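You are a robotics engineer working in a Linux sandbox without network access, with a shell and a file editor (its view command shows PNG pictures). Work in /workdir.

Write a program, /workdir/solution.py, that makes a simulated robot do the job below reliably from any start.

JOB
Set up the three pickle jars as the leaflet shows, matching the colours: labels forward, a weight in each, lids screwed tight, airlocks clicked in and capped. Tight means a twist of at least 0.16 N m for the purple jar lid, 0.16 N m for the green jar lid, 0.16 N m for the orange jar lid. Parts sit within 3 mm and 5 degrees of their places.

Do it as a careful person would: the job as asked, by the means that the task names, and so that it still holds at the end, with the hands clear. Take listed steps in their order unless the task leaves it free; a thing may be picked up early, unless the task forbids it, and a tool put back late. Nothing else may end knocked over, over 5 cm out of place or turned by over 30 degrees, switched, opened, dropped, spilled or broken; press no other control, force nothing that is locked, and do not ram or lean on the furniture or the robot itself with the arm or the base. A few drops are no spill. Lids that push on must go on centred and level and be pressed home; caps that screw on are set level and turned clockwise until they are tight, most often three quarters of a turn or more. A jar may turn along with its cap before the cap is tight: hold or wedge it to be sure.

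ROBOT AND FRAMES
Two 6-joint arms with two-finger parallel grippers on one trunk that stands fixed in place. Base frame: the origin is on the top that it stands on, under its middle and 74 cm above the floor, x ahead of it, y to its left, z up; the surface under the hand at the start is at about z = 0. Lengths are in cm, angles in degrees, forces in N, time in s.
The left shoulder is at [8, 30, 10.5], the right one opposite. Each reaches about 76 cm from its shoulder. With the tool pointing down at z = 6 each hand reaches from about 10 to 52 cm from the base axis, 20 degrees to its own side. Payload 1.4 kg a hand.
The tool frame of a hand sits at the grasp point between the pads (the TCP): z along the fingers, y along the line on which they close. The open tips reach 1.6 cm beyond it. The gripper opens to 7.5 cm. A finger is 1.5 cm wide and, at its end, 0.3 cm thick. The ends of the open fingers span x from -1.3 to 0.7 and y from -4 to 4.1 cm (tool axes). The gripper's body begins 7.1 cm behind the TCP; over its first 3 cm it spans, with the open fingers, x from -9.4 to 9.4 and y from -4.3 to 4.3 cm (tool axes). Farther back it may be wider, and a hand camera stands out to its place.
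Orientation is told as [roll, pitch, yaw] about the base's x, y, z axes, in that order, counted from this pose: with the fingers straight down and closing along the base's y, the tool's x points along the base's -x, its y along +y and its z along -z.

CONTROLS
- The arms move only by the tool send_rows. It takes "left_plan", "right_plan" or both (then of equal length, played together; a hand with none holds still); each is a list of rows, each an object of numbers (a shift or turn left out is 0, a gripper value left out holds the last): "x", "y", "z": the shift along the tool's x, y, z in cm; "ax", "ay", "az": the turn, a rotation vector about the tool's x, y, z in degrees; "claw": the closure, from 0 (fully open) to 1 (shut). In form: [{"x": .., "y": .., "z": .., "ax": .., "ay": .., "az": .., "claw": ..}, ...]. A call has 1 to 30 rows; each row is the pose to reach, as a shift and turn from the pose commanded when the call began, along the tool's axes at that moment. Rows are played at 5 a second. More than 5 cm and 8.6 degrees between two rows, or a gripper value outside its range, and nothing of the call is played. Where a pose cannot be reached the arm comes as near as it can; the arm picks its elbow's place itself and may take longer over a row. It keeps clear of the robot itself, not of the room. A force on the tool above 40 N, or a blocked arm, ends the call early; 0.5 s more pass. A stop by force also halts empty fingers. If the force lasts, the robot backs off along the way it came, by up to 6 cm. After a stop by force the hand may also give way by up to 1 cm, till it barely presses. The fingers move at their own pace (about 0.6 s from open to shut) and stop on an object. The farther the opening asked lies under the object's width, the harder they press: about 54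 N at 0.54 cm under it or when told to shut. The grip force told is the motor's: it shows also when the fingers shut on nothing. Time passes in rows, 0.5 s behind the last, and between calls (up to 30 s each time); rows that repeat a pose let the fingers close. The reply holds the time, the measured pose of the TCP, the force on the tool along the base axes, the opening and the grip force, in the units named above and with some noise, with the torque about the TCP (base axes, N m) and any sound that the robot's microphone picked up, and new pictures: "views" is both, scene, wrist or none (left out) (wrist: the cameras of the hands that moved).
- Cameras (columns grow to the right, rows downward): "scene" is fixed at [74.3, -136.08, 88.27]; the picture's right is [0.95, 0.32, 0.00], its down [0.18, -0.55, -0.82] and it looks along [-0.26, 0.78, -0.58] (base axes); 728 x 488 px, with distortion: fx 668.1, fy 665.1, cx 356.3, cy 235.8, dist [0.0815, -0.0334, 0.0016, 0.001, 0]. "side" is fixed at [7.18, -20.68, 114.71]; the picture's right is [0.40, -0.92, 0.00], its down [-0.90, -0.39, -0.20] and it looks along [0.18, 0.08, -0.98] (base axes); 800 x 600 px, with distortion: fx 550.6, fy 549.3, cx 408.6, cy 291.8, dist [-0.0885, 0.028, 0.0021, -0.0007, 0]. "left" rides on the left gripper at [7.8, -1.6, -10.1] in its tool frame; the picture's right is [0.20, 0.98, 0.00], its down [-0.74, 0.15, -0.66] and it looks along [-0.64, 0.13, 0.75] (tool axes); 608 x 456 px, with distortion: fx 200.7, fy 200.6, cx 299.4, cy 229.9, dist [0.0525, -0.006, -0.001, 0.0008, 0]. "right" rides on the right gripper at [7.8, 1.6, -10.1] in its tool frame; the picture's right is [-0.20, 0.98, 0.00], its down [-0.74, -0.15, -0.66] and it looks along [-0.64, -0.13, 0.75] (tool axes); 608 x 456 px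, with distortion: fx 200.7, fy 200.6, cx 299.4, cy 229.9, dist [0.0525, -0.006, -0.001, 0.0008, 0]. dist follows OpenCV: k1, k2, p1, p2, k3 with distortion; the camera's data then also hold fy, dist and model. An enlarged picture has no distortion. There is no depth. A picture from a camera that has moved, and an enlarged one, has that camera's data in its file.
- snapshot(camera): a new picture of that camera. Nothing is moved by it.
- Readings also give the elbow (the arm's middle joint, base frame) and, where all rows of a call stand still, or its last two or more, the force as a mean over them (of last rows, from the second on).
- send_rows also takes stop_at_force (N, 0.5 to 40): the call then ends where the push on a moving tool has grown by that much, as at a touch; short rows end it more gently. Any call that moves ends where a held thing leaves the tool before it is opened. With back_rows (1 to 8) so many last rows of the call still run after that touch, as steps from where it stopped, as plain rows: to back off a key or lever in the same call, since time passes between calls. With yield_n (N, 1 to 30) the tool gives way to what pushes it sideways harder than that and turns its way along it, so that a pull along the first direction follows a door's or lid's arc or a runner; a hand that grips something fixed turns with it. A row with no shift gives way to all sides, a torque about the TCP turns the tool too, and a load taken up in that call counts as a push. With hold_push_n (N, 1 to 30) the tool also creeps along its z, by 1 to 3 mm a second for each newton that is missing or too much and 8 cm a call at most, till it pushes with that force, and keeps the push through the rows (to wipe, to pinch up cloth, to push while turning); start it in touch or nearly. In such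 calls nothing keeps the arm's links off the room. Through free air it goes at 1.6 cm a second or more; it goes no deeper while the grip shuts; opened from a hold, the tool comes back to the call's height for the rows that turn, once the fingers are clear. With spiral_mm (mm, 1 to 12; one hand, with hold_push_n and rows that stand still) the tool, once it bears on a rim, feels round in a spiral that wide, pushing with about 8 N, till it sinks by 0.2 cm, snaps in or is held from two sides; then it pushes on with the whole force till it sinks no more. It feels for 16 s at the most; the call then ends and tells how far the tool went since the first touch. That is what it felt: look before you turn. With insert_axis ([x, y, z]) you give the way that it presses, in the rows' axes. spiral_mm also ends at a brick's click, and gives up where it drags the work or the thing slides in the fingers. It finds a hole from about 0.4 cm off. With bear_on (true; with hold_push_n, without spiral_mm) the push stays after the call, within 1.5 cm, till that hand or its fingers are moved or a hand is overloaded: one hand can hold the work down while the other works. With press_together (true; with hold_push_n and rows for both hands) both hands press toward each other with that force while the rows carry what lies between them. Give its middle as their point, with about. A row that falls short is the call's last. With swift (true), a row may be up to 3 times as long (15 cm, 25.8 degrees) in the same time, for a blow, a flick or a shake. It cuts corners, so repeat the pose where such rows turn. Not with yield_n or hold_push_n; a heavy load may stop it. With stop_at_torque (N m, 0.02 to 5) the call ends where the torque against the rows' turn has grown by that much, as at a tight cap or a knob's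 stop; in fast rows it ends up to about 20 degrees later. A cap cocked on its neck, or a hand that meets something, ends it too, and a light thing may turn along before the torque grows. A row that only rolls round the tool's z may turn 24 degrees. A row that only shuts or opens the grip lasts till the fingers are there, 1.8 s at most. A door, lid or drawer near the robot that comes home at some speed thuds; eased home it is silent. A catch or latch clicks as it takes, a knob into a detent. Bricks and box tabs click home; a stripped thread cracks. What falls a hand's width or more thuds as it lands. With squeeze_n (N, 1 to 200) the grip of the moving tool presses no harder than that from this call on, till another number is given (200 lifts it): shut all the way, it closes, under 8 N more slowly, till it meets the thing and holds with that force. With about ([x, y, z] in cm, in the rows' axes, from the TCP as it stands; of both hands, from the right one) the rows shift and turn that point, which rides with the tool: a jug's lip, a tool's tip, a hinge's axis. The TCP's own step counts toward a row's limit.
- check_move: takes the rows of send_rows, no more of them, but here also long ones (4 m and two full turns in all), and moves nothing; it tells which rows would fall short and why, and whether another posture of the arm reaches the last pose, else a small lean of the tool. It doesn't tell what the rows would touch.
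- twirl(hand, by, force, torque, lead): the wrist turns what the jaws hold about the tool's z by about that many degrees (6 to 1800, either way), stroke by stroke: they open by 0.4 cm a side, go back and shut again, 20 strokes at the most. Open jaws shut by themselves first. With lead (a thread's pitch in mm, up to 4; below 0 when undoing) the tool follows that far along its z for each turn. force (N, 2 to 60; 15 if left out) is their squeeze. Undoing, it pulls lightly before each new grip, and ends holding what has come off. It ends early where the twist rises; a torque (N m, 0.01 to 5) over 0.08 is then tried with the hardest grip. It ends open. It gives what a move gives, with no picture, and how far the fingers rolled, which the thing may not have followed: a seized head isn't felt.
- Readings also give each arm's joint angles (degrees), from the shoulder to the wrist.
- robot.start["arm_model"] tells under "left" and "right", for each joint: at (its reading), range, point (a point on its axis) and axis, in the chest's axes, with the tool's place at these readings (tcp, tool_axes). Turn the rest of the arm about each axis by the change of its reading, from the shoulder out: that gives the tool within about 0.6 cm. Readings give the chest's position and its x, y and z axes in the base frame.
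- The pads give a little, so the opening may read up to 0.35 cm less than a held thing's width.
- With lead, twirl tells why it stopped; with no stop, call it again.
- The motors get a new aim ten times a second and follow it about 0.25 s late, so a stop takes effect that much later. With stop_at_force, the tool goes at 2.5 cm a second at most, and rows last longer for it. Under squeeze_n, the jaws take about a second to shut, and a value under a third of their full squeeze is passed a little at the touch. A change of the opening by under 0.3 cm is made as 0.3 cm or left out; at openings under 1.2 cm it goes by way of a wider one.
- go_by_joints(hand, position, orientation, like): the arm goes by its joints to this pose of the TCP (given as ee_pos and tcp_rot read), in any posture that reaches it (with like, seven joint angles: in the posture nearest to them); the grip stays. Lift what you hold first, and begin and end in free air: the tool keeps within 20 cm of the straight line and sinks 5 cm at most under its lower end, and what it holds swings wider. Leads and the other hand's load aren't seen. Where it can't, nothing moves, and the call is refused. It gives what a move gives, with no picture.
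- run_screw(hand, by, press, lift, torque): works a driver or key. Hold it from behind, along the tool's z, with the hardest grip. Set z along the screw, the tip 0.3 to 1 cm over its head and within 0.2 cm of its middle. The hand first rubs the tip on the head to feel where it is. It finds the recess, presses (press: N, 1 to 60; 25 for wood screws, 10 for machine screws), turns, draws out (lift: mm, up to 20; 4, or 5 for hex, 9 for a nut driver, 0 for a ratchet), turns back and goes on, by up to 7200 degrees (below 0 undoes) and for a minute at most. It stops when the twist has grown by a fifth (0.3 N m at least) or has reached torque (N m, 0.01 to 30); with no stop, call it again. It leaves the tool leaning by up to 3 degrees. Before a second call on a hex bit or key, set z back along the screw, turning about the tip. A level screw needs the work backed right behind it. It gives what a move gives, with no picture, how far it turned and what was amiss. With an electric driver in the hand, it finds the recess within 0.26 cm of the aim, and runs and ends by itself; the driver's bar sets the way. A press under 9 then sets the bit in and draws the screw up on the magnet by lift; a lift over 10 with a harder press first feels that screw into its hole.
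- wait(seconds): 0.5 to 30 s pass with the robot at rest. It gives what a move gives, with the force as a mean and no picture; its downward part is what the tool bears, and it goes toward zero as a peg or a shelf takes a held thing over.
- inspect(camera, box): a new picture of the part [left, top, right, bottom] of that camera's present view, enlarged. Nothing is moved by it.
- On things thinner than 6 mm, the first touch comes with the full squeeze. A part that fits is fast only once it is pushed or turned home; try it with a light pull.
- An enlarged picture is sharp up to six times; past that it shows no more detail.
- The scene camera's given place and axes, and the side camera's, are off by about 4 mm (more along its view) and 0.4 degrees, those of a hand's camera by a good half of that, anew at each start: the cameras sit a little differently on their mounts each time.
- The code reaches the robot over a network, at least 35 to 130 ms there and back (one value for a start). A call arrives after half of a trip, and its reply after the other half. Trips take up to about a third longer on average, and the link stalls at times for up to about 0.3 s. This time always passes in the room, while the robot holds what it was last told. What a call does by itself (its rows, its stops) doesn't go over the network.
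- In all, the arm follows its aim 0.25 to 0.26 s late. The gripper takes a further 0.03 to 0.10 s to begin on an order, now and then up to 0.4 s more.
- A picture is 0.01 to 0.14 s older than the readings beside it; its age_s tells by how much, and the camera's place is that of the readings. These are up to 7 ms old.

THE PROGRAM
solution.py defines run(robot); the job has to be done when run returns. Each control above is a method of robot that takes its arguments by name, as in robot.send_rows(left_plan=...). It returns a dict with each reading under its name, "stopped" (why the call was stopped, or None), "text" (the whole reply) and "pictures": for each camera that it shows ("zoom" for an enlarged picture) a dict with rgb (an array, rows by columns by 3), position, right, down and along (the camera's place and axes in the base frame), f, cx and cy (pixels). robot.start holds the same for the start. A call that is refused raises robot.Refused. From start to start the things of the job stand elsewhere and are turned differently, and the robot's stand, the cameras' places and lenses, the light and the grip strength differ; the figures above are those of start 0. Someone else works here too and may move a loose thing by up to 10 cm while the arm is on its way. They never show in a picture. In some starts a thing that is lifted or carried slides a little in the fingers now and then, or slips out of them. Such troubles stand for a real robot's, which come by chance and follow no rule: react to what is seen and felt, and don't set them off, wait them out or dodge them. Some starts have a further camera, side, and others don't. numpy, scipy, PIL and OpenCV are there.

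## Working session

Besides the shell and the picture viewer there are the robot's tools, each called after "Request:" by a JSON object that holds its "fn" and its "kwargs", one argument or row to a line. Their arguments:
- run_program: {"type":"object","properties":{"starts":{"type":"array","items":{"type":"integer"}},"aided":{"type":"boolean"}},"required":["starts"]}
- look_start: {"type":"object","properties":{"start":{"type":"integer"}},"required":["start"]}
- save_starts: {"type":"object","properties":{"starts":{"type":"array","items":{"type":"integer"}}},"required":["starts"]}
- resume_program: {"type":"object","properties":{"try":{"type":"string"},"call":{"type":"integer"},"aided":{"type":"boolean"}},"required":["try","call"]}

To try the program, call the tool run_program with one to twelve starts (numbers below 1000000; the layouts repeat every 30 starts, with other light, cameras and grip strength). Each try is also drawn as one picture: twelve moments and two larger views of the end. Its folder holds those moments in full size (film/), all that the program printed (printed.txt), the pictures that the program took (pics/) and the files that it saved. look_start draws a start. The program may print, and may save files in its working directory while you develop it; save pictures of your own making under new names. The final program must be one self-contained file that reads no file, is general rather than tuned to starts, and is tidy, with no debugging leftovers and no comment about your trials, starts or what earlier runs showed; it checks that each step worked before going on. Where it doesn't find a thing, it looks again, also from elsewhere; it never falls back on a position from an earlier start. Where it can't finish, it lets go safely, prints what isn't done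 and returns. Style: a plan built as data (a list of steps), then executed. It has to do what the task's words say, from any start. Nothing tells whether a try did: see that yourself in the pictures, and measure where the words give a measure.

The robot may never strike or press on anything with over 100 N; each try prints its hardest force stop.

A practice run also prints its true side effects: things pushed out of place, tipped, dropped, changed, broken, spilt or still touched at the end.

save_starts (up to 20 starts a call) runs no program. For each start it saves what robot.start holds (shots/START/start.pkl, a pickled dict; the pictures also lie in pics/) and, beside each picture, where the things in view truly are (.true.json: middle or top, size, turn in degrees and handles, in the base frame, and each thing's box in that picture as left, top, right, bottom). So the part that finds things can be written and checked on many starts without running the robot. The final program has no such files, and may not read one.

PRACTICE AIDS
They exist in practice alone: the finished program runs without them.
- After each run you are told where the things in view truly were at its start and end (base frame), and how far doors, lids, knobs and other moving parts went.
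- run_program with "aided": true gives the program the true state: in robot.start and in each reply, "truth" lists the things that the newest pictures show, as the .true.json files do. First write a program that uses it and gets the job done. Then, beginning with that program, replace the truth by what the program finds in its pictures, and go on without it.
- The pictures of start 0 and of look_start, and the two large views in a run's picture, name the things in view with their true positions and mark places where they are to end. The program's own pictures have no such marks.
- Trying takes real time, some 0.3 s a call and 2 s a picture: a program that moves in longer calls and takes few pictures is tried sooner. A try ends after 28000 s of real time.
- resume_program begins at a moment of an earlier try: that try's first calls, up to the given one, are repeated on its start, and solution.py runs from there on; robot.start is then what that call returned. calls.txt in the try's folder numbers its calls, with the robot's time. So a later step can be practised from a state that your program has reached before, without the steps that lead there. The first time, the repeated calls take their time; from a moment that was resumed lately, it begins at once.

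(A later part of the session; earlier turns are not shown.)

Request:
{"fn": "run_program", "kwargs": {
  "starts": [122,126,127,130,135,137,138,141,142,144,146,149]
}}

```text
start 122: the program ran to its end; ended at 2316 s after 1224 calls; force stops 0; side effects: none; picture: runs/044_start122/film.png
truly, at the start (base frame, cm): jar of cabbage middle [24.2, -30.7, 4.7], turned -175.0 degrees; pickle weight middle [33.3, -28.2, 1.2], turned 170.0 degrees; airlock cap middle [58.6, -25.3, 0.8], turned -101.0 degrees; jar of beans middle [20.8, -18.2, 4.7], turned -121.0 degrees; pickle weight middle [82.0, -29.7, 1.2], turned -137.0 degrees; airlock cap middle [71.9, -35.7, 0.8], turned -16.0 degrees; jar of carrots middle [33.7, -39.7, 4.7], turned -107.0 degrees; pickle weight middle [53.6, -53.4, 1.2], turned -84.0 degrees; airlock cap middle [43.9, -38.8, 0.8], turned 22.0 degrees; purple jar lid middle [5.8, -12.8, 1.2], turned -11.0 degrees; purple airlock middle [54.2, -38.1, 1.5], turned -30.0 degrees; green jar lid middle [13.5, 12.1, 1.2], turned -69.0 degrees; green airlock middle [59.3, -9.8, 1.5], turned -151.0 degrees; orange jar lid middle [41.2, -4.1, 1.2], turned -135.0 degrees; orange airlock middle [65.7, -49.4, 1.5], turned -100.0 degrees; airlock stand middle [65.8, -41.0, 0.9], turned -45.0 degrees
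truly, at the end (base frame, cm): jar of cabbage middle [16.0, -27.3, 4.7], turned -167.0 degrees; pickle weight middle [33.3, -28.2, 1.2], turned 170.0 degrees; airlock cap middle [58.6, -25.3, 0.8], turned -101.0 degrees; jar of beans middle [40.3, -23.4, 5.5], turned -45.0 degrees; pickle weight middle [23.9, 0.1, 1.2], turned -86.0 degrees; airlock cap middle [71.9, -35.7, 0.8], turned -16.0 degrees; jar of carrots middle [47.4, -30.5, 5.5], turned -45.0 degrees; pickle weight middle [53.6, -53.4, 1.2], turned -84.0 degrees; airlock cap middle [43.9, -38.8, 0.8], turned 22.0 degrees; purple jar lid middle [5.8, -12.8, 1.2], turned -11.0 degrees; purple airlock middle [54.2, -38.1, 1.5], turned -30.0 degrees; green jar lid middle [13.5, 12.1, 1.2], turned -69.0 degrees; green airlock middle [59.3, -9.8, 1.5], turned -151.0 degrees; orange jar lid middle [41.2, -4.1, 1.2], turned -135.0 degrees; orange airlock middle [12.1, -4.4, 1.5], turned -88.0 degrees; airlock stand middle [65.8, -41.0, 0.9], turned -45.0 degrees
Trying anew, because the purple jar is no longer where it was.
Trying anew, because the purple jar is out of reach.
Trying anew, because the purple jar is out of reach.
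Trying anew, because the purple jar is out of reach.
Trying anew, because the purple jar is out of reach.
Trying anew, because the purple jar is out of reach.
Trying anew, because the purple jar is no longer where it was.
Trying anew, because the purple jar is out of reach.
Trying anew, because the purple jar is out of reach.
Trying anew, because the purple jar is out of reach.
Trying anew, because the purple jar is out of reach.
Trying anew, because not found: purple jar.
Trying anew, because the purple jar is out of reach.
Trying anew, because not found: purple jar.
Stopped, because the purple jar is out of reach. Not done:
- stand the purple jar in its pocket, label forward
- put a weight in the orange jar
- put a weight in the green jar
- put a weight in the purple jar
- screw the orange lid on
- screw the green lid on
- screw the purple lid on
- see that the weight lies in the middle of the orange jar
- see that the weight lies in the middle of the green jar
- see that the weight lies in the middle of the purple jar
- click the orange airlock in
- click the green airlock in
- click the purple airlock in
- cap the orange airlock
- cap the green airlock
- cap the purple airlock
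- see that the airlock stand is at its place
- take the hands away
The job is not finished.

start 126: the program ran to its end; ended at 1643 s after 1015 calls; force stops 0; side effects: none; picture: runs/044_start126/film.png
truly, at the start (base frame, cm): jar of cabbage middle [30.0, -30.3, 4.7], turned 152.0 degrees; pickle weight middle [53.8, -9.2, 1.2], turned 142.0 degrees; airlock cap middle [40.8, -31.6, 0.8], turned 66.0 degrees; jar of beans middle [4.0, -9.4, 4.7], turned -150.0 degrees; pickle weight middle [38.8, -47.4, 1.2], turned 82.0 degrees; airlock cap middle [48.8, -45.7, 0.8], turned -129.0 degrees; jar of carrots middle [37.6, 22.9, 4.7], turned -30.0 degrees; pickle weight middle [80.3, -37.9, 1.2], turned 125.0 degrees; airlock cap middle [55.4, -20.7, 0.8], turned -87.0 degrees; purple jar lid middle [39.3, 0.1, 1.2], turned 151.0 degrees; purple airlock middle [60.6, -58.2, 1.5], turned -122.0 degrees; green jar lid middle [18.6, 20.9, 1.2], turned -70.0 degrees; green airlock middle [59.3, -43.0, 1.5], turned -32.0 degrees; orange jar lid middle [29.4, 4.3, 1.2], turned -2.0 degrees; orange airlock middle [62.9, -16.8, 1.5], turned 151.0 degrees; airlock stand middle [65.8, -33.9, 0.9], turned -45.0 degrees
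truly, at the end (base frame, cm): jar of cabbage middle [33.2, -9.2, 5.5], turned -45.0 degrees; pickle weight middle [33.3, -9.3, 8.4], turned 177.0 degrees; airlock cap middle [40.3, -16.2, 16.5], turned 92.0 degrees; jar of beans middle [40.3, -16.2, 5.5], turned -46.0 degrees; pickle weight middle [47.3, -23.4, 8.4], turned 117.0 degrees; airlock cap middle [47.4, -23.3, 16.5], turned -104.0 degrees; jar of carrots middle [47.3, -23.3, 5.5], turned -45.0 degrees; pickle weight middle [40.3, -16.4, 8.4], turned 149.0 degrees; airlock cap middle [33.2, -9.2, 16.5], turned -102.0 degrees; purple jar lid middle [33.2, -9.2, 10.0], turned 156.0 degrees; purple airlock middle [33.2, -9.2, 13.7], turned -146.0 degrees; green jar lid middle [40.3, -16.2, 10.0], turned -95.0 degrees; green airlock middle [40.3, -16.2, 13.7], turned -167.0 degrees; orange jar lid middle [47.3, -23.3, 10.0], turned -48.0 degrees; orange airlock middle [47.3, -23.3, 13.7], turned 135.0 degrees; airlock stand middle [66.0, -34.2, 0.9], turned -45.0 degrees
The three jars are set up.

start 127: the program ran to its end; ended at 1444 s after 898 calls; force stops 0; side effects: none; picture: runs/044_start127/film.png
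truly, at the start (base frame, cm): jar of cabbage middle [25.2, 4.5, 4.7], turned 106.0 degrees; pickle weight middle [12.9, -13.0, 1.2], turned 30.0 degrees; airlock cap middle [49.7, -46.4, 0.8], turned 149.0 degrees; jar of beans middle [22.7, -14.9, 4.7], turned 54.0 degrees; pickle weight middle [17.0, -40.5, 1.2], turned 6.0 degrees; airlock cap middle [49.4, -56.0, 0.8], turned 168.0 degrees; jar of carrots middle [16.8, -4.7, 4.7], turned 13.0 degrees; pickle weight middle [28.6, -64.6, 1.2], turned -13.0 degrees; airlock cap middle [44.1, -32.6, 0.8], turned -134.0 degrees; purple jar lid middle [41.1, -6.2, 1.2], turned 6.0 degrees; purple airlock middle [27.0, -53.8, 1.5], turned 19.0 degrees; green jar lid middle [36.6, 12.9, 1.2], turned 91.0 degrees; green airlock middle [41.4, -65.5, 1.5], turned -141.0 degrees; orange jar lid middle [47.4, 5.0, 1.2], turned -83.0 degrees; orange airlock middle [22.3, -24.7, 1.5], turned 128.0 degrees; airlock stand middle [35.8, -58.2, 0.9], turned -93.0 degrees
truly, at the end (base frame, cm): jar of cabbage middle [31.9, -15.0, 5.5], turned -90.0 degrees; pickle weight middle [32.1, -35.0, 8.4], turned -121.0 degrees; airlock cap middle [31.9, -14.9, 16.5], turned -161.0 degrees; jar of beans middle [32.0, -25.0, 5.5], turned -91.0 degrees; pickle weight middle [32.1, -25.0, 8.4], turned -24.0 degrees; airlock cap middle [32.0, -34.9, 16.5], turned -171.0 degrees; jar of carrots middle [32.1, -34.9, 5.5], turned -90.0 degrees; pickle weight middle [32.0, -14.9, 8.4], turned 76.0 degrees; airlock cap middle [32.0, -24.9, 16.5], turned -173.0 degrees; purple jar lid middle [31.9, -15.0, 10.0], turned 16.0 degrees; purple airlock middle [31.9, -15.0, 13.7], turned 178.0 degrees; green jar lid middle [32.0, -25.0, 10.0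], turned 40.0 degrees; green airlock middle [32.0, -25.0, 13.7], turned 139.0 degrees; orange jar lid middle [32.1, -34.9, 10.0], turned -132.0 degrees; orange airlock middle [32.1, -34.9, 13.7], turned 122.0 degrees; airlock stand middle [35.8, -58.2, 0.9], turned -93.0 degrees
The three jars are set up.

start 130: the program ran to its end; ended at 1592 s after 984 calls; force stops 0; side effects: none; picture: runs/044_start130/film.png
truly, at the start (base frame, cm): jar of cabbage middle [7.2, -12.0, 4.7], turned 133.0 degrees; pickle weight middle [68.7, -50.2, 1.2], turned -141.0 degrees; airlock cap middle [31.5, -22.0, 0.8], turned 4.0 degrees; jar of beans middle [17.1, -2.4, 4.7], turned 67.0 degrees; pickle weight middle [45.7, -54.3, 1.2], turned -77.0 degrees; airlock cap middle [68.0, -27.6, 0.8], turned 47.0 degrees; jar of carrots middle [19.8, -18.7, 4.7], turned -179.0 degrees; pickle weight middle [64.7, -44.1, 1.2], turned 90.0 degrees; airlock cap middle [59.1, -19.2, 0.8], turned 171.0 degrees; purple jar lid middle [48.1, -6.3, 1.2], turned -50.0 degrees; purple airlock middle [41.2, -43.7, 1.5], turned -143.0 degrees; green jar lid middle [29.0, 2.9, 1.2], turned -10.0 degrees; green airlock middle [54.9, -29.5, 1.5], turned -54.0 degrees; orange jar lid middle [33.0, 16.7, 1.2], turned -74.0 degrees; orange airlock middle [59.0, -38.2, 1.5], turned 111.0 degrees; airlock stand middle [65.8, -33.9, 0.9], turned -45.0 degrees
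truly, at the end (base frame, cm): jar of cabbage middle [33.2, -9.2, 5.5], turned -46.0 degrees; pickle weight middle [33.2, -9.2, 8.4], turned -87.0 degrees; airlock cap middle [47.3, -23.3, 16.5], turned -11.0 degrees; jar of beans middle [40.3, -16.3, 5.5], turned -44.0 degrees; pickle weight middle [47.4, -23.3, 8.4], turned -42.0 degrees; airlock cap middle [33.2, -9.2, 16.5], turned 53.0 degrees; jar of carrots middle [47.4, -23.3, 5.5], turned -46.0 degrees; pickle weight middle [40.2, -16.3, 8.4], turned 125.0 degrees; airlock cap middle [40.3, -16.3, 16.5], turned -144.0 degrees; purple jar lid middle [33.2, -9.2, 10.0], turned -5.0 degrees; purple airlock middle [33.2, -9.2, 13.7], turned 162.0 degrees; green jar lid middle [40.3, -16.3, 10.0], turned -43.0 degrees; green airlock middle [40.3, -16.3, 13.7], turned -149.0 degrees; orange jar lid middle [47.4, -23.3, 10.0], turned -129.0 degrees; orange airlock middle [47.4, -23.3, 13.7], turned -160.0 degrees; airlock stand middle [65.8, -33.9, 0.9], turned -45.0 degrees
The three jars are set up.

start 135: the program ran to its end; ended at 1614 s after 1049 calls; force stops 0; side effects: none; picture: runs/044_start135/film.png
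truly, at the start (base frame, cm): jar of cabbage middle [28.2, 3.2, 4.7], turned -115.0 degrees; pickle weight middle [63.2, -40.5, 1.2], turned -179.0 degrees; airlock cap middle [34.3, -23.7, 0.8], turned -119.0 degrees; jar of beans middle [15.0, 1.3, 4.7], turned 111.0 degrees; pickle weight middle [23.5, -31.2, 1.2], turned -174.0 degrees; airlock cap middle [55.2, -33.0, 0.8], turned 113.0 degrees; jar of carrots middle [20.2, -14.3, 4.7], turned 8.0 degrees; pickle weight middle [58.2, -57.2, 1.2], turned -104.0 degrees; airlock cap middle [66.0, -24.5, 0.8], turned 141.0 degrees; purple jar lid middle [34.1, 21.1, 1.2], turned -19.0 degrees; purple airlock middle [59.7, -15.4, 1.5], turned -164.0 degrees; green jar lid middle [26.0, 25.7, 1.2], turned 146.0 degrees; green airlock middle [73.3, -27.6, 1.5], turned 27.0 degrees; orange jar lid middle [51.4, -10.0, 1.2], turned -42.0 degrees; orange airlock middle [39.5, -31.4, 1.5], turned 160.0 degrees; airlock stand middle [65.8, -33.9, 0.9], turned -45.0 degrees
truly, at the end (base frame, cm): jar of cabbage middle [33.2, -9.2, 5.5], turned -46.0 degrees; pickle weight middle [47.5, -23.3, 8.4], turned -154.0 degrees; airlock cap middle [33.2, -9.2, 16.5], turned -123.0 degrees; jar of beans middle [40.3, -16.2, 5.5], turned -46.0 degrees; pickle weight middle [33.3, -9.1, 8.4], turned 161.0 degrees; airlock cap middle [47.3, -23.3, 16.5], turned 129.0 degrees; jar of carrots middle [47.3, -23.3, 5.5], turned -45.0 degrees; pickle weight middle [40.4, -16.2, 8.4], turned -49.0 degrees; airlock cap middle [40.3, -16.3, 16.5], turned -175.0 degrees; purple jar lid middle [33.2, -9.2, 10.0], turned -55.0 degrees; purple airlock middle [33.2, -9.2, 13.7], turned -171.0 degrees; green jar lid middle [40.3, -16.2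, 10.0], turned 81.0 degrees; green airlock middle [40.3, -16.2, 13.7], turned 169.0 degrees; orange jar lid middle [47.3, -23.3, 10.0], turned -37.0 degrees; orange airlock middle [47.3, -23.3, 13.7], turned -111.0 degrees; airlock stand middle [65.8, -33.9, 0.9], turned -45.0 degrees
The three jars are set up.

start 137: the program ran to its end; ended at 539 s after 306 calls; force stops 0; side effects: none; picture: runs/044_start137/film.png
truly, at the start (base frame, cm): jar of cabbage middle [19.5, -4.7, 4.7], turned 5.0 degrees; pickle weight middle [69.8, -51.3, 1.2], turned 20.0 degrees; airlock cap middle [50.0, -5.6, 0.8], turned -134.0 degrees; jar of beans middle [34.3, 25.0, 4.7], turned 143.0 degrees; pickle weight middle [38.9, -28.9, 1.2], turned 37.0 degrees; airlock cap middle [45.1, -38.4, 0.8], turned 88.0 degrees; jar of carrots middle [18.1, -22.5, 4.7], turned -162.0 degrees; pickle weight middle [43.0, -52.5, 1.2], turned 27.0 degrees; airlock cap middle [56.2, -53.0, 0.8], turned 19.0 degrees; purple jar lid middle [42.1, 0.1, 1.2], turned 78.0 degrees; purple airlock middle [55.7, -10.7, 1.5], turned 147.0 degrees; green jar lid middle [22.6, 20.2, 1.2], turned 143.0 degrees; green airlock middle [68.7, -21.9, 1.5], turned 112.0 degrees; orange jar lid middle [23.3, 6.6, 1.2], turned -154.0 degrees; orange airlock middle [71.5, -31.4, 1.5], turned 144.0 degrees; airlock stand middle [65.8, -33.9, 0.9], turned -45.0 degrees
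truly, at the end (base frame, cm): jar of cabbage middle [19.5, -4.7, 4.7], turned 5.0 degrees; pickle weight middle [69.8, -51.3, 1.2], turned 20.0 degrees; airlock cap middle [50.0, -5.6, 0.8], turned -134.0 degrees; jar of beans middle [34.3, 25.0, 4.7], turned 143.0 degrees; pickle weight middle [38.9, -28.9, 1.2], turned 37.0 degrees; airlock cap middle [45.1, -38.4, 0.8], turned 88.0 degrees; jar of carrots middle [18.1, -22.5, 4.7], turned -162.0 degrees; pickle weight middle [43.0, -52.5, 1.2], turned 27.0 degrees; airlock cap middle [56.2, -53.0, 0.8], turned 19.0 degrees; purple jar lid middle [42.1, 0.1, 1.2], turned 78.0 degrees; purple airlock middle [55.7, -10.7, 1.5], turned 147.0 degrees; green jar lid middle [22.6, 20.2, 1.2], turned 143.0 degrees; green airlock middle [35.7, -43.4, 1.5], turned 152.0 degrees; orange jar lid middle [23.3, 6.6, 1.2], turned -154.0 degrees; orange airlock middle [69.1, -29.3, 1.5], turned -128.0 degrees; airlock stand middle [65.8, -33.9, 0.9], turned -45.0 degrees
Trying anew, because the stand is out of reach.
Trying anew, because the stand is out of reach.
Trying anew, because the stand is out of reach.
Trying anew, because the stand is out of reach.
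Trying anew, because the stand is out of reach.
Trying anew, because the stand is out of reach.
Trying anew, because the stand is out of reach.
Trying anew, because the stand is out of reach.
Trying anew, because the stand is out of reach.
Trying anew, because the stand is out of reach.
Trying anew, because the stand is out of reach.
Trying anew, because the stand is out of reach.
Trying anew, because the stand is out of reach.
Trying anew, because the stand is out of reach.
Stopped, because the stand is out of reach. Not done:
- bring the parts within reach
- put the airlock stand back
- stand the orange jar in its pocket, label forward
- stand the green jar in its pocket, label forward
- stand the purple jar in its pocket, label forward
- put a weight in the orange jar
- put a weight in the green jar
- put a weight in the purple jar
- screw the orange lid on
- screw the green lid on
- screw the purple lid on
- see that the weight lies in the middle of the orange jar
- see that the weight lies in the middle of the green jar
- see that the weight lies in the middle of the purple jar
- click the orange airlock in
- click the green airlock in
- click the purple airlock in
- cap the orange airlock
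- cap the green airlock
- cap the purple airlock
- see that the airlock stand is at its place
- take the hands away
The job is not finished.

start 138: the program ran to its end; ended at 1834 s after 1532 calls; force stops 3, the hardest at 45 N; side effects: none; picture: runs/044_start138/film.png
truly, at the start (base frame, cm): jar of cabbage middle [37.7, -2.5, 4.7], turned -175.0 degrees; pickle weight middle [30.8, -36.5, 1.2], turned -98.0 degrees; airlock cap middle [44.0, -11.1, 0.8], turned 169.0 degrees; jar of beans middle [21.2, -7.8, 4.7], turned -62.0 degrees; pickle weight middle [34.5, -51.5, 1.2], turned -40.0 degrees; airlock cap middle [53.8, -18.2, 0.8], turned 159.0 degrees; jar of carrots middle [22.0, -31.7, 4.7], turned 160.0 degrees; pickle weight middle [40.6, -38.3, 1.2], turned 50.0 degrees; airlock cap middle [64.8, -61.4, 0.8], turned 104.0 degrees; purple jar lid middle [26.5, 8.8, 1.2], turned 133.0 degrees; purple airlock middle [70.2, -31.5, 1.5], turned -108.0 degrees; green jar lid middle [19.4, 18.8, 1.2], turned 140.0 degrees; green airlock middle [53.5, -63.1, 1.5], turned 20.0 degrees; orange jar lid middle [9.9, -5.0, 1.2], turned 87.0 degrees; orange airlock middle [46.3, -45.1, 1.5], turned 153.0 degrees; airlock stand middle [65.8, -41.0, 0.9], turned -45.0 degrees
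truly, at the end (base frame, cm): jar of cabbage middle [33.2, -16.4, 5.5], turned -45.0 degrees; pickle weight middle [48.5, -30.3, 10.4], turned -85.0 degrees; airlock cap middle [44.0, -11.1, 0.8], turned 169.0 degrees; jar of beans middle [40.3, -23.4, 5.5], turned -45.0 degrees; pickle weight middle [47.0, -30.5, 8.4], turned 0.0 degrees; airlock cap middle [53.8, -18.2, 0.8], turned 159.0 degrees; jar of carrots middle [47.3, -30.4, 5.5], turned -45.0 degrees; pickle weight middle [40.6, -38.3, 1.2], turned 50.0 degrees; airlock cap middle [64.8, -61.4, 0.8], turned 104.0 degrees; purple jar lid middle [26.5, 8.8, 1.2], turned 133.0 degrees; purple airlock middle [12.0, 7.6, 1.5], turned 91.0 degrees; green jar lid middle [19.4, 18.8, 1.2], turned 140.0 degrees; green airlock middle [53.5, -63.1, 1.5], turned 20.0 degrees; orange jar lid middle [9.9, -5.0, 1.2], turned 87.0 degrees; orange airlock middle [46.3, -45.1, 1.5], turned 153.0 degrees; airlock stand middle [65.8, -41.0, 0.9], turned -45.0 degrees
Trying anew, because the orange jar does not sit right.
Trying anew, because the orange jar is no longer where it was.
Trying anew, because the weight does not sit right.
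Trying anew, because the weight does not go in.
Trying anew, because the weight does not go in.
Trying anew, because the weight does not go in.
Trying anew, because the weight does not go in.
Trying anew, because the weight does not go in.
Trying anew, because the right hand is held back.
Trying anew, because the right hand is held back.
Trying anew, because the right hand is held back.
Trying anew, because the right hand is held back.
Trying anew, because the right hand is held back.
Trying anew, because the right hand is held back.
Trying anew, because the right hand is held back.
Trying anew, because the right hand is held back.
Stopped, because the right hand is held back. Not done:
- put a weight in the orange jar
- put a weight in the green jar
- put a weight in the purple jar
- screw the orange lid on
- screw the green lid on
- screw the purple lid on
- see that the weight lies in the middle of the orange jar
- see that the weight lies in the middle of the green jar
- see that the weight lies in the middle of the purple jar
- click the orange airlock in
- click the green airlock in
- click the purple airlock in
- cap the orange airlock
- cap the green airlock
- cap the purple airlock
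- see that the airlock stand is at its place
- take the hands away
The job is not finished.

start 141: the program ran to its end; ended at 1927 s after 1161 calls; force stops 0; side effects: none; picture: runs/044_start141/film.png
truly, at the start (base frame, cm): jar of cabbage middle [22.5, 7.9, 4.7], turned -55.0 degrees; pickle weight middle [53.7, -51.7, 1.2], turned 11.0 degrees; airlock cap middle [67.8, -27.9, 0.8], turned 121.0 degrees; jar of beans middle [20.4, -11.7, 4.7], turned 139.0 degrees; pickle weight middle [61.6, -19.1, 1.2], turned 35.0 degrees; airlock cap middle [26.3, -33.2, 0.8], turned -25.0 degrees; jar of carrots middle [43.7, -8.5, 4.7], turned -148.0 degrees; pickle weight middle [55.0, -23.9, 1.2], turned 17.0 degrees; airlock cap middle [58.0, -66.9, 0.8], turned 11.0 degrees; purple jar lid middle [32.8, 0.6, 1.2], turned 167.0 degrees; purple airlock middle [51.5, -40.1, 1.5], turned -77.0 degrees; green jar lid middle [38.9, 14.9, 1.2], turned 147.0 degrees; green airlock middle [63.9, -58.6, 1.5], turned 2.0 degrees; orange jar lid middle [22.3, -23.9, 1.2], turned -167.0 degrees; orange airlock middle [40.6, -38.5, 1.5], turned 155.0 degrees
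truly, at the end (base frame, cm): jar of cabbage middle [33.2, -16.2, 5.5], turned -44.0 degrees; pickle weight middle [47.3, -30.5, 8.4], turned 36.0 degrees; airlock cap middle [40.3, -23.3, 16.5], turned 132.0 degrees; jar of beans middle [40.3, -23.3, 5.5], turned -45.0 degrees; pickle weight middle [40.4, -23.5, 8.4], turned 29.0 degrees; airlock cap middle [47.4, -30.3, 16.5], turned 21.0 degrees; jar of carrots middle [47.4, -30.4, 5.5], turned -45.0 degrees; pickle weight middle [33.3, -16.1, 8.4], turned 73.0 degrees; airlock cap middle [33.2, -16.2, 16.5], turned 78.0 degrees; purple jar lid middle [33.2, -16.2, 10.0], turned 142.0 degrees; purple airlock middle [33.2, -16.2, 13.7], turned 47.0 degrees; green jar lid middle [40.3, -23.3, 10.0], turned -160.0 degrees; green airlock middle [40.3, -23.3, 13.7], turned -122.0 degrees; orange jar lid middle [47.4, -30.4, 10.0], turned -152.0 degrees; orange airlock middle [47.4, -30.4, 13.7], turned -23.0 degrees; airlock stand middle [65.8, -41.0, 0.9], turned -45.0 degrees
The three jars are set up.

start 142: the program ran to its end; ended at 4376 s after 2687 calls; force stops 7, the hardest at 51 N; side effects: none; picture: runs/044_start142/film.png
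truly, at the start (base frame, cm): jar of cabbage middle [14.2, -12.7, 4.7], turned 63.0 degrees; pickle weight middle [56.6, -19.9, 1.2], turned -35.0 degrees; airlock cap middle [47.5, -4.6, 0.8], turned 80.0 degrees; jar of beans middle [28.6, 16.7, 4.7], turned 95.0 degrees; pickle weight middle [26.5, -33.4, 1.2], turned -110.0 degrees; airlock cap middle [65.3, -49.8, 0.8], turned 100.0 degrees; jar of carrots middle [30.0, 3.7, 4.7], turned 140.0 degrees; pickle weight middle [70.5, -25.2, 1.2], turned 129.0 degrees; airlock cap middle [55.8, -50.5, 0.8], turned 150.0 degrees; purple jar lid middle [25.0, -23.5, 1.2], turned -78.0 degrees; purple airlock middle [66.5, -21.0, 1.5], turned -78.0 degrees; green jar lid middle [19.0, 1.8, 1.2], turned 155.0 degrees; green airlock middle [51.0, -33.4, 1.5], turned 106.0 degrees; orange jar lid middle [41.1, 1.9, 1.2], turned -62.0 degrees; orange airlock middle [57.3, -12.5, 1.5], turned 43.0 degrees; airlock stand middle [65.8, -33.9, 0.9], turned -45.0 degrees
truly, at the end (base frame, cm): jar of cabbage middle [33.3, -9.2, 5.5], turned -45.0 degrees; pickle weight middle [40.4, -16.3, 8.4], turned 28.0 degrees; airlock cap middle [47.4, -23.3, 16.5], turned 95.0 degrees; jar of beans middle [40.3, -16.2, 5.5], turned -46.0 degrees; pickle weight middle [47.5, -23.4, 8.4], turned -86.0 degrees; airlock cap middle [65.8, -50.6, 1.9], turned 77.0 degrees; jar of carrots middle [47.4, -23.3, 5.5], turned -45.0 degrees; pickle weight middle [33.3, -9.2, 8.4], turned 154.0 degrees; airlock cap middle [40.3, -16.2, 16.5], turned -165.0 degrees; purple jar lid middle [33.3, -9.2, 10.0], turned -53.0 degrees; purple airlock middle [33.3, -9.2, 13.7], turned 177.0 degrees; green jar lid middle [40.3, -16.2, 10.0], turned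 109.0 degrees; green airlock middle [40.3, -16.2, 13.7], turned 124.0 degrees; orange jar lid middle [47.4, -23.3, 10.0], turned -86.0 degrees; orange airlock middle [47.4, -23.3, 13.7], turned -163.0 degrees; airlock stand middle [65.8, -33.9, 0.9], turned -45.0 degrees
Trying anew, because the orange jar has slipped out of the fingers.
Trying anew, because the cap has slipped out of the fingers.
Trying anew, because not found: cap.
Trying anew, because the cap is out of reach.
Trying anew, because the cap is out of reach.
Trying anew, because the cap is out of reach.
Trying anew, because the cap is out of reach.
Trying anew, because the cap is out of reach.
Trying anew, because not found: cap.
Trying anew, because the cap is out of reach.
Trying anew, because the cap is out of reach.
Trying anew, because the left arm did not get there: stopped in row 5 (left hand): the force on the tool passed its limit at 51 N (the readings are from after the stop); the commanded pose is now the measured one.
Trying anew, because the left arm did not get there: stopped in row 5 (left hand): the force on the tool passed its limit at 42 N (the readings are from after the stop); the commanded pose is now the measured one.
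Trying anew, because the left arm did not get there: stopped in row 5 (left hand): the force on the tool passed its limit at 47 N (the readings are from after the stop); the commanded pose is now the measured one.
Trying anew, because the left arm did not get there: stopped in row 5 (left hand): the force on the tool passed its limit at 48 N (the readings are from after the stop); the commanded pose is now the measured one.
Stopped, because the left arm did not get there: stopped in row 6 (left hand): the force on the tool passed its limit at 42 N (the readings are from after the stop); the commanded pose is now the measured one. Not done:
- cap the purple airlock
- see that the airlock stand is at its place
- take the hands away
The job is not finished.

start 144: the program ran to its end; ended at 1649 s after 1007 calls; force stops 0; side effects: none; picture: runs/044_start144/film.png
truly, at the start (base frame, cm): jar of cabbage middle [28.5, -30.8, 4.7], turned 18.0 degrees; pickle weight middle [57.2, -37.1, 1.2], turned -65.0 degrees; airlock cap middle [49.2, 0.0, 0.8], turned 111.0 degrees; jar of beans middle [29.5, 6.9, 4.7], turned -160.0 degrees; pickle weight middle [39.3, -30.2, 1.2], turned 138.0 degrees; airlock cap middle [38.2, -37.9, 0.8], turned -154.0 degrees; jar of carrots middle [32.1, -21.0, 4.7], turned -150.0 degrees; pickle weight middle [47.8, -38.8, 1.2], turned 46.0 degrees; airlock cap middle [72.0, -51.8, 0.8], turned 31.0 degrees; purple jar lid middle [41.8, 3.9, 1.2], turned 32.0 degrees; purple airlock middle [48.2, -50.7, 1.5], turned 170.0 degrees; green jar lid middle [11.6, -1.2, 1.2], turned 124.0 degrees; green airlock middle [64.7, -17.4, 1.5], turned 163.0 degrees; orange jar lid middle [44.1, 19.4, 1.2], turned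 158.0 degrees; orange airlock middle [57.3, -22.1, 1.5], turned 156.0 degrees; airlock stand middle [69.3, -37.5, 0.9], turned -45.0 degrees
truly, at the end (base frame, cm): jar of cabbage middle [36.8, -12.7, 5.5], turned -44.0 degrees; pickle weight middle [36.8, -12.8, 8.4], turned -30.0 degrees; airlock cap middle [36.8, -12.7, 16.5], turned 106.0 degrees; jar of beans middle [43.8, -19.7, 5.5], turned -46.0 degrees; pickle weight middle [43.8, -19.7, 8.4], turned 149.0 degrees; airlock cap middle [50.9, -26.9, 16.5], turned -129.0 degrees; jar of carrots middle [50.9, -26.9, 5.5], turned -44.0 degrees; pickle weight middle [50.9, -26.9, 8.4], turned 61.0 degrees; airlock cap middle [43.8, -19.8, 16.5], turned 60.0 degrees; purple jar lid middle [36.8, -12.7, 10.0], turned 18.0 degrees; purple airlock middle [36.8, -12.7, 13.7], turned 151.0 degrees; green jar lid middle [43.8, -19.7, 10.0], turned 58.0 degrees; green airlock middle [43.8, -19.7, 13.7], turned 135.0 degrees; orange jar lid middle [50.9, -26.9, 10.0], turned 116.0 degrees; orange airlock middle [50.9, -26.9, 13.7], turned -107.0 degrees
Trying anew, because the orange airlock is no longer where it was.
Trying anew, because the green jar has slipped out of the fingers.
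The three jars are set up.

start 146: the program ran to its end; ended at 1636 s after 1059 calls; force stops 0; side effects: none; picture: runs/044_start146/film.png
truly, at the start (base frame, cm): jar of cabbage middle [18.9, -19.9, 4.7], turned -175.0 degrees; pickle weight middle [16.1, -50.4, 1.2], turned -57.0 degrees; airlock cap middle [21.3, -32.5, 0.8], turned 121.0 degrees; jar of beans middle [44.3, 22.9, 4.7], turned 11.0 degrees; pickle weight middle [45.4, -32.6, 1.2], turned -162.0 degrees; airlock cap middle [49.7, -65.0, 0.8], turned -126.0 degrees; jar of carrots middle [17.5, -5.6, 4.7], turned 58.0 degrees; pickle weight middle [18.2, -40.9, 1.2], turned 87.0 degrees; airlock cap middle [50.1, -52.8, 0.8], turned 11.0 degrees; purple jar lid middle [45.2, -13.3, 1.2], turned 48.0 degrees; purple airlock middle [30.0, -49.2, 1.5], turned -18.0 degrees; green jar lid middle [39.1, 5.9, 1.2], turned -176.0 degrees; green airlock middle [14.8, -68.9, 1.5], turned 73.0 degrees; orange jar lid middle [27.5, 4.6, 1.2], turned -119.0 degrees; orange airlock middle [25.7, -71.3, 1.5], turned 106.0 degrees; airlock stand middle [37.5, -55.5, 0.9], turned -90.0 degrees
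truly, at the end (base frame, cm): jar of cabbage middle [32.0, -15.0, 5.5], turned -90.0 degrees; pickle weight middle [32.1, -15.0, 8.4], turned 33.0 degrees; airlock cap middle [31.9, -35.0, 16.5], turned -149.0 degrees; jar of beans middle [32.0, -25.0, 5.5], turned -91.0 degrees; pickle weight middle [31.9, -34.9, 8.4], turned -122.0 degrees; airlock cap middle [32.0, -25.0, 16.5], turned -139.0 degrees; jar of carrots middle [32.0, -35.0, 5.5], turned -90.0 degrees; pickle weight middle [32.1, -25.0, 8.4], turned 57.0 degrees; airlock cap middle [31.9, -14.9, 16.5], turned 71.0 degrees; purple jar lid middle [32.0, -15.0, 10.0], turned 28.0 degrees; purple airlock middle [32.0, -15.0, 13.7], turned 161.0 degrees; green jar lid middle [32.0, -25.0, 10.0], turned 144.0 degrees; green airlock middle [32.0, -25.0, 13.7], turned 150.0 degrees; orange jar lid middle [32.0, -35.0, 10.0], turned 171.0 degrees; orange airlock middle [32.0, -35.0, 13.7], turned -142.0 degrees; airlock stand middle [37.5, -55.5, 0.9], turned -90.0 degrees
Trying anew, because the cap does not sit right.
Trying anew, because the cap is no longer where it was.
Trying anew, because the cap does not sit right.
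The three jars are set up.

start 149: the program ran to its end; ended at 1500 s after 966 calls; force stops 0; side effects: none; picture: runs/044_start149/film.png
truly, at the start (base frame, cm): jar of cabbage middle [9.1, 5.5, 4.7], turned 56.0 degrees; pickle weight middle [66.6, -30.1, 1.2], turned -69.0 degrees; airlock cap middle [53.4, -17.4, 0.8], turned -110.0 degrees; jar of beans middle [21.2, -24.9, 4.7], turned -57.0 degrees; pickle weight middle [59.9, -21.9, 1.2], turned -52.0 degrees; airlock cap middle [48.5, -60.9, 0.8], turned -86.0 degrees; jar of carrots middle [17.8, -15.5, 4.7], turned 166.0 degrees; pickle weight middle [48.5, -40.4, 1.2], turned 95.0 degrees; airlock cap middle [30.4, -31.9, 0.8], turned 107.0 degrees; purple jar lid middle [44.5, -10.1, 1.2], turned -126.0 degrees; purple airlock middle [55.4, -41.5, 1.5], turned -20.0 degrees; green jar lid middle [21.7, 11.7, 1.2], turned -177.0 degrees; green airlock middle [39.0, -38.2, 1.5], turned 6.0 degrees; orange jar lid middle [27.4, 1.1, 1.2], turned -160.0 degrees; orange airlock middle [47.8, -52.0, 1.5], turned 44.0 degrees; leaflet middle [57.4, 2.2, 13.3], turned -46.0 degrees
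truly, at the end (base frame, cm): jar of cabbage middle [29.7, -12.7, 5.5], turned -46.0 degrees; pickle weight middle [29.8, -12.6, 8.4], turned -46.0 degrees; airlock cap middle [36.6, -19.8, 16.5], turned -86.0 degrees; jar of beans middle [36.7, -19.8, 5.5], turned -45.0 degrees; pickle weight middle [36.6, -19.9, 8.4], turned -38.0 degrees; airlock cap middle [29.7, -12.7, 16.5], turned -13.0 degrees; jar of carrots middle [43.8, -26.8, 5.5], turned -45.0 degrees; pickle weight middle [43.8, -26.8, 8.4], turned 121.0 degrees; airlock cap middle [43.8, -26.8, 16.5], turned 122.0 degrees; purple jar lid middle [29.7, -12.7, 10.0], turned -82.0 degrees; purple airlock middle [29.7, -12.7, 13.7], turned 158.0 degrees; green jar lid middle [36.7, -19.8, 10.0], turned 128.0 degrees; green airlock middle [36.7, -19.8, 13.7], turned -130.0 degrees; orange jar lid middle [43.8, -26.8, 10.0], turned 155.0 degrees; orange airlock middle [43.8, -26.8, 13.7], turned -164.0 degrees; airlock stand middle [62.2, -37.5, 0.9], turned -45.0 degrees
Trying anew, because the weight is no longer where it was.
The three jars are set up.
```

View /workdir/runs/044_start122/film.png

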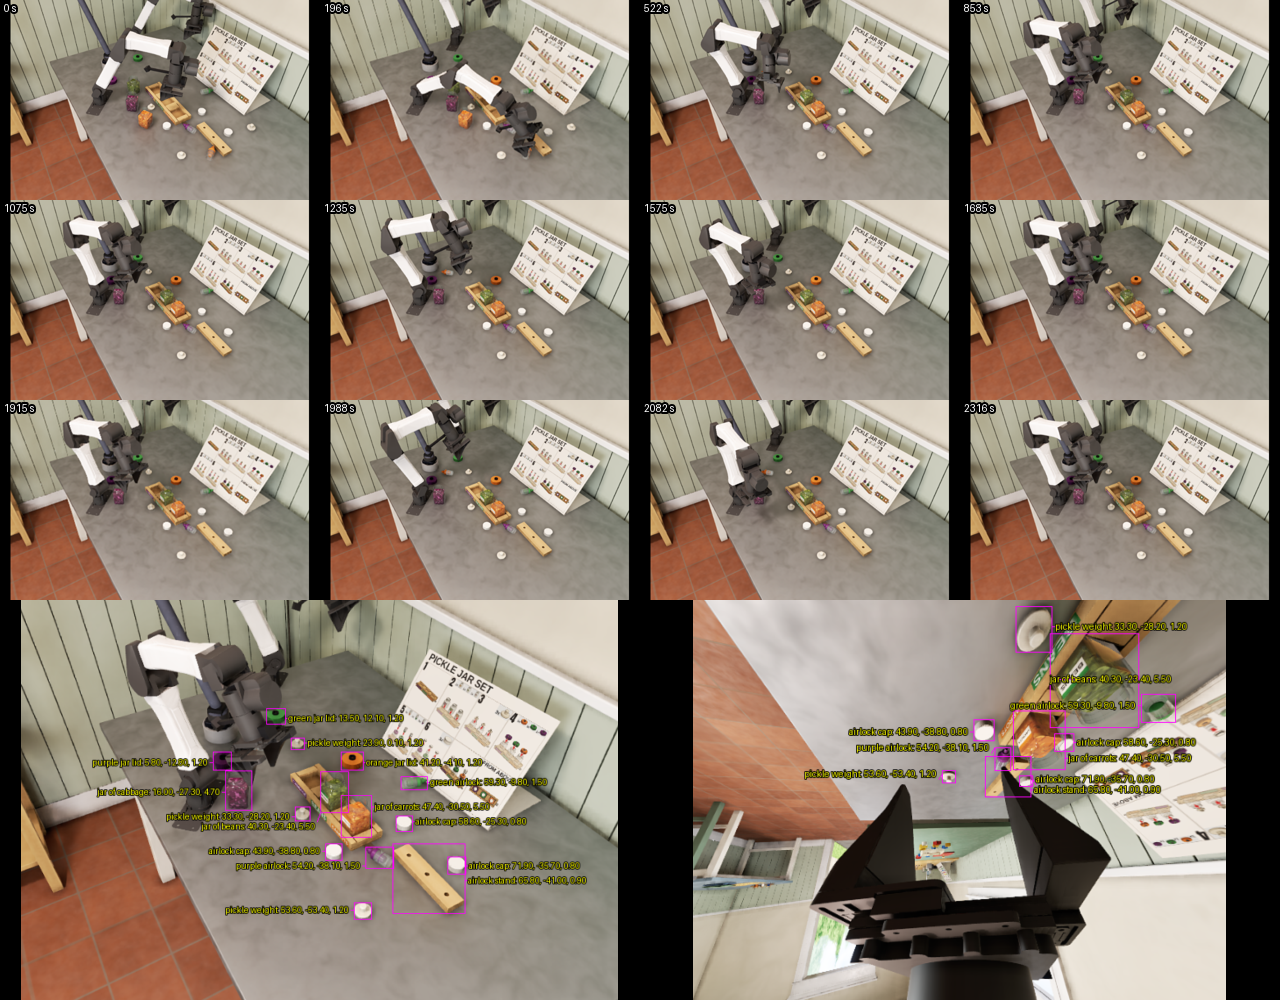

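View /workdir/runs/044_start142/film.png

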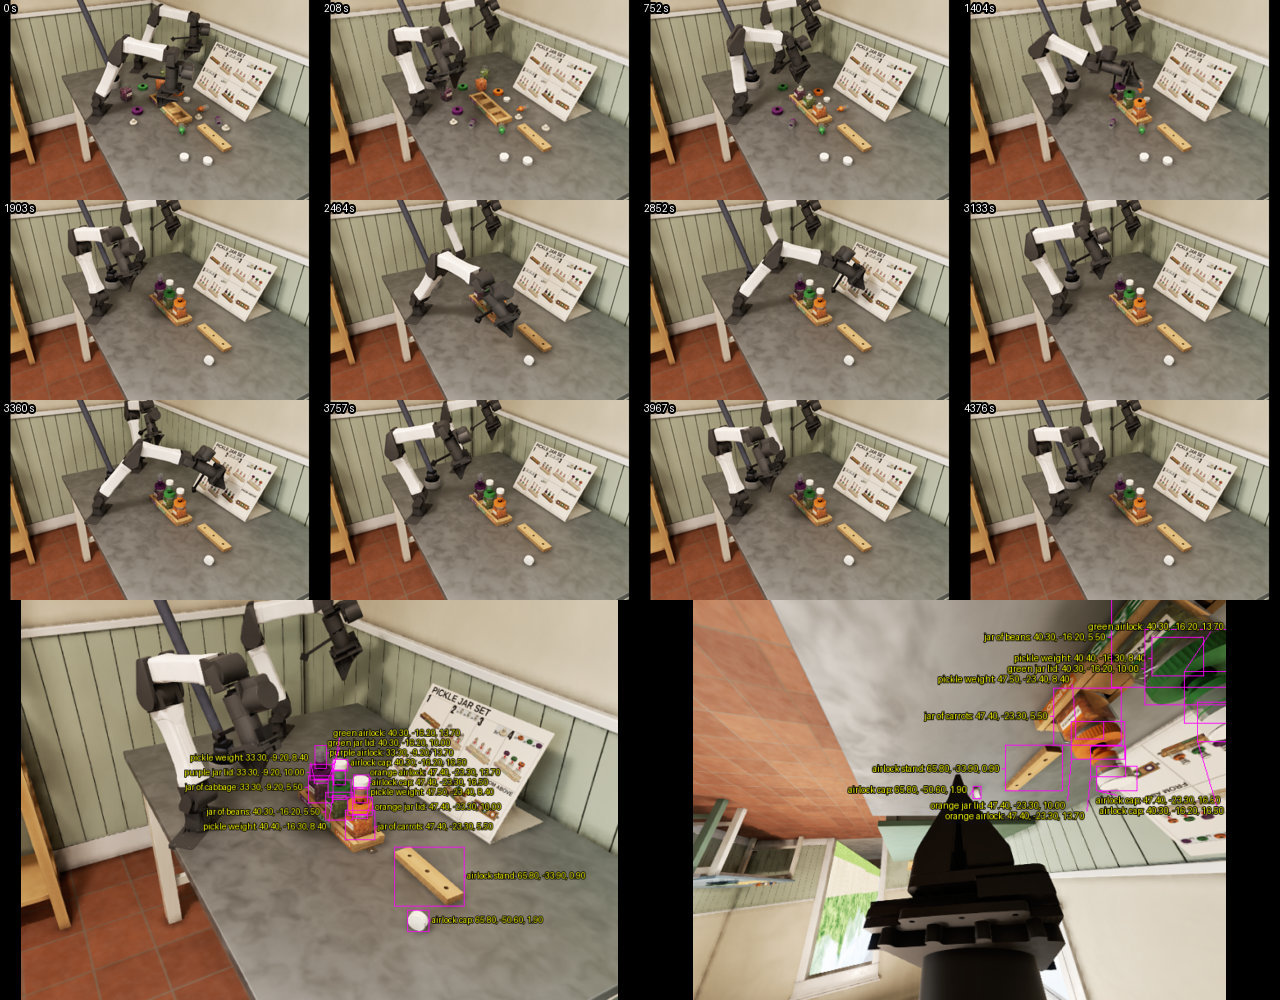

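```bash
cd /workdir; ls runs/044_start138; ls runs/044_start138/pics | wc -l; sed -n 1,6p runs/044_start138/calls.txt | cut -c1-300
```

```text
calls.txt
film
film.png
pics
printed.txt
solution.py
1132
1 0.2 s snapshot
2 1.3 s snapshot
3 2.4 s snapshot
4 3.4 s snapshot
5 7.9 s send_rows
6 10.6 s send_rows
```

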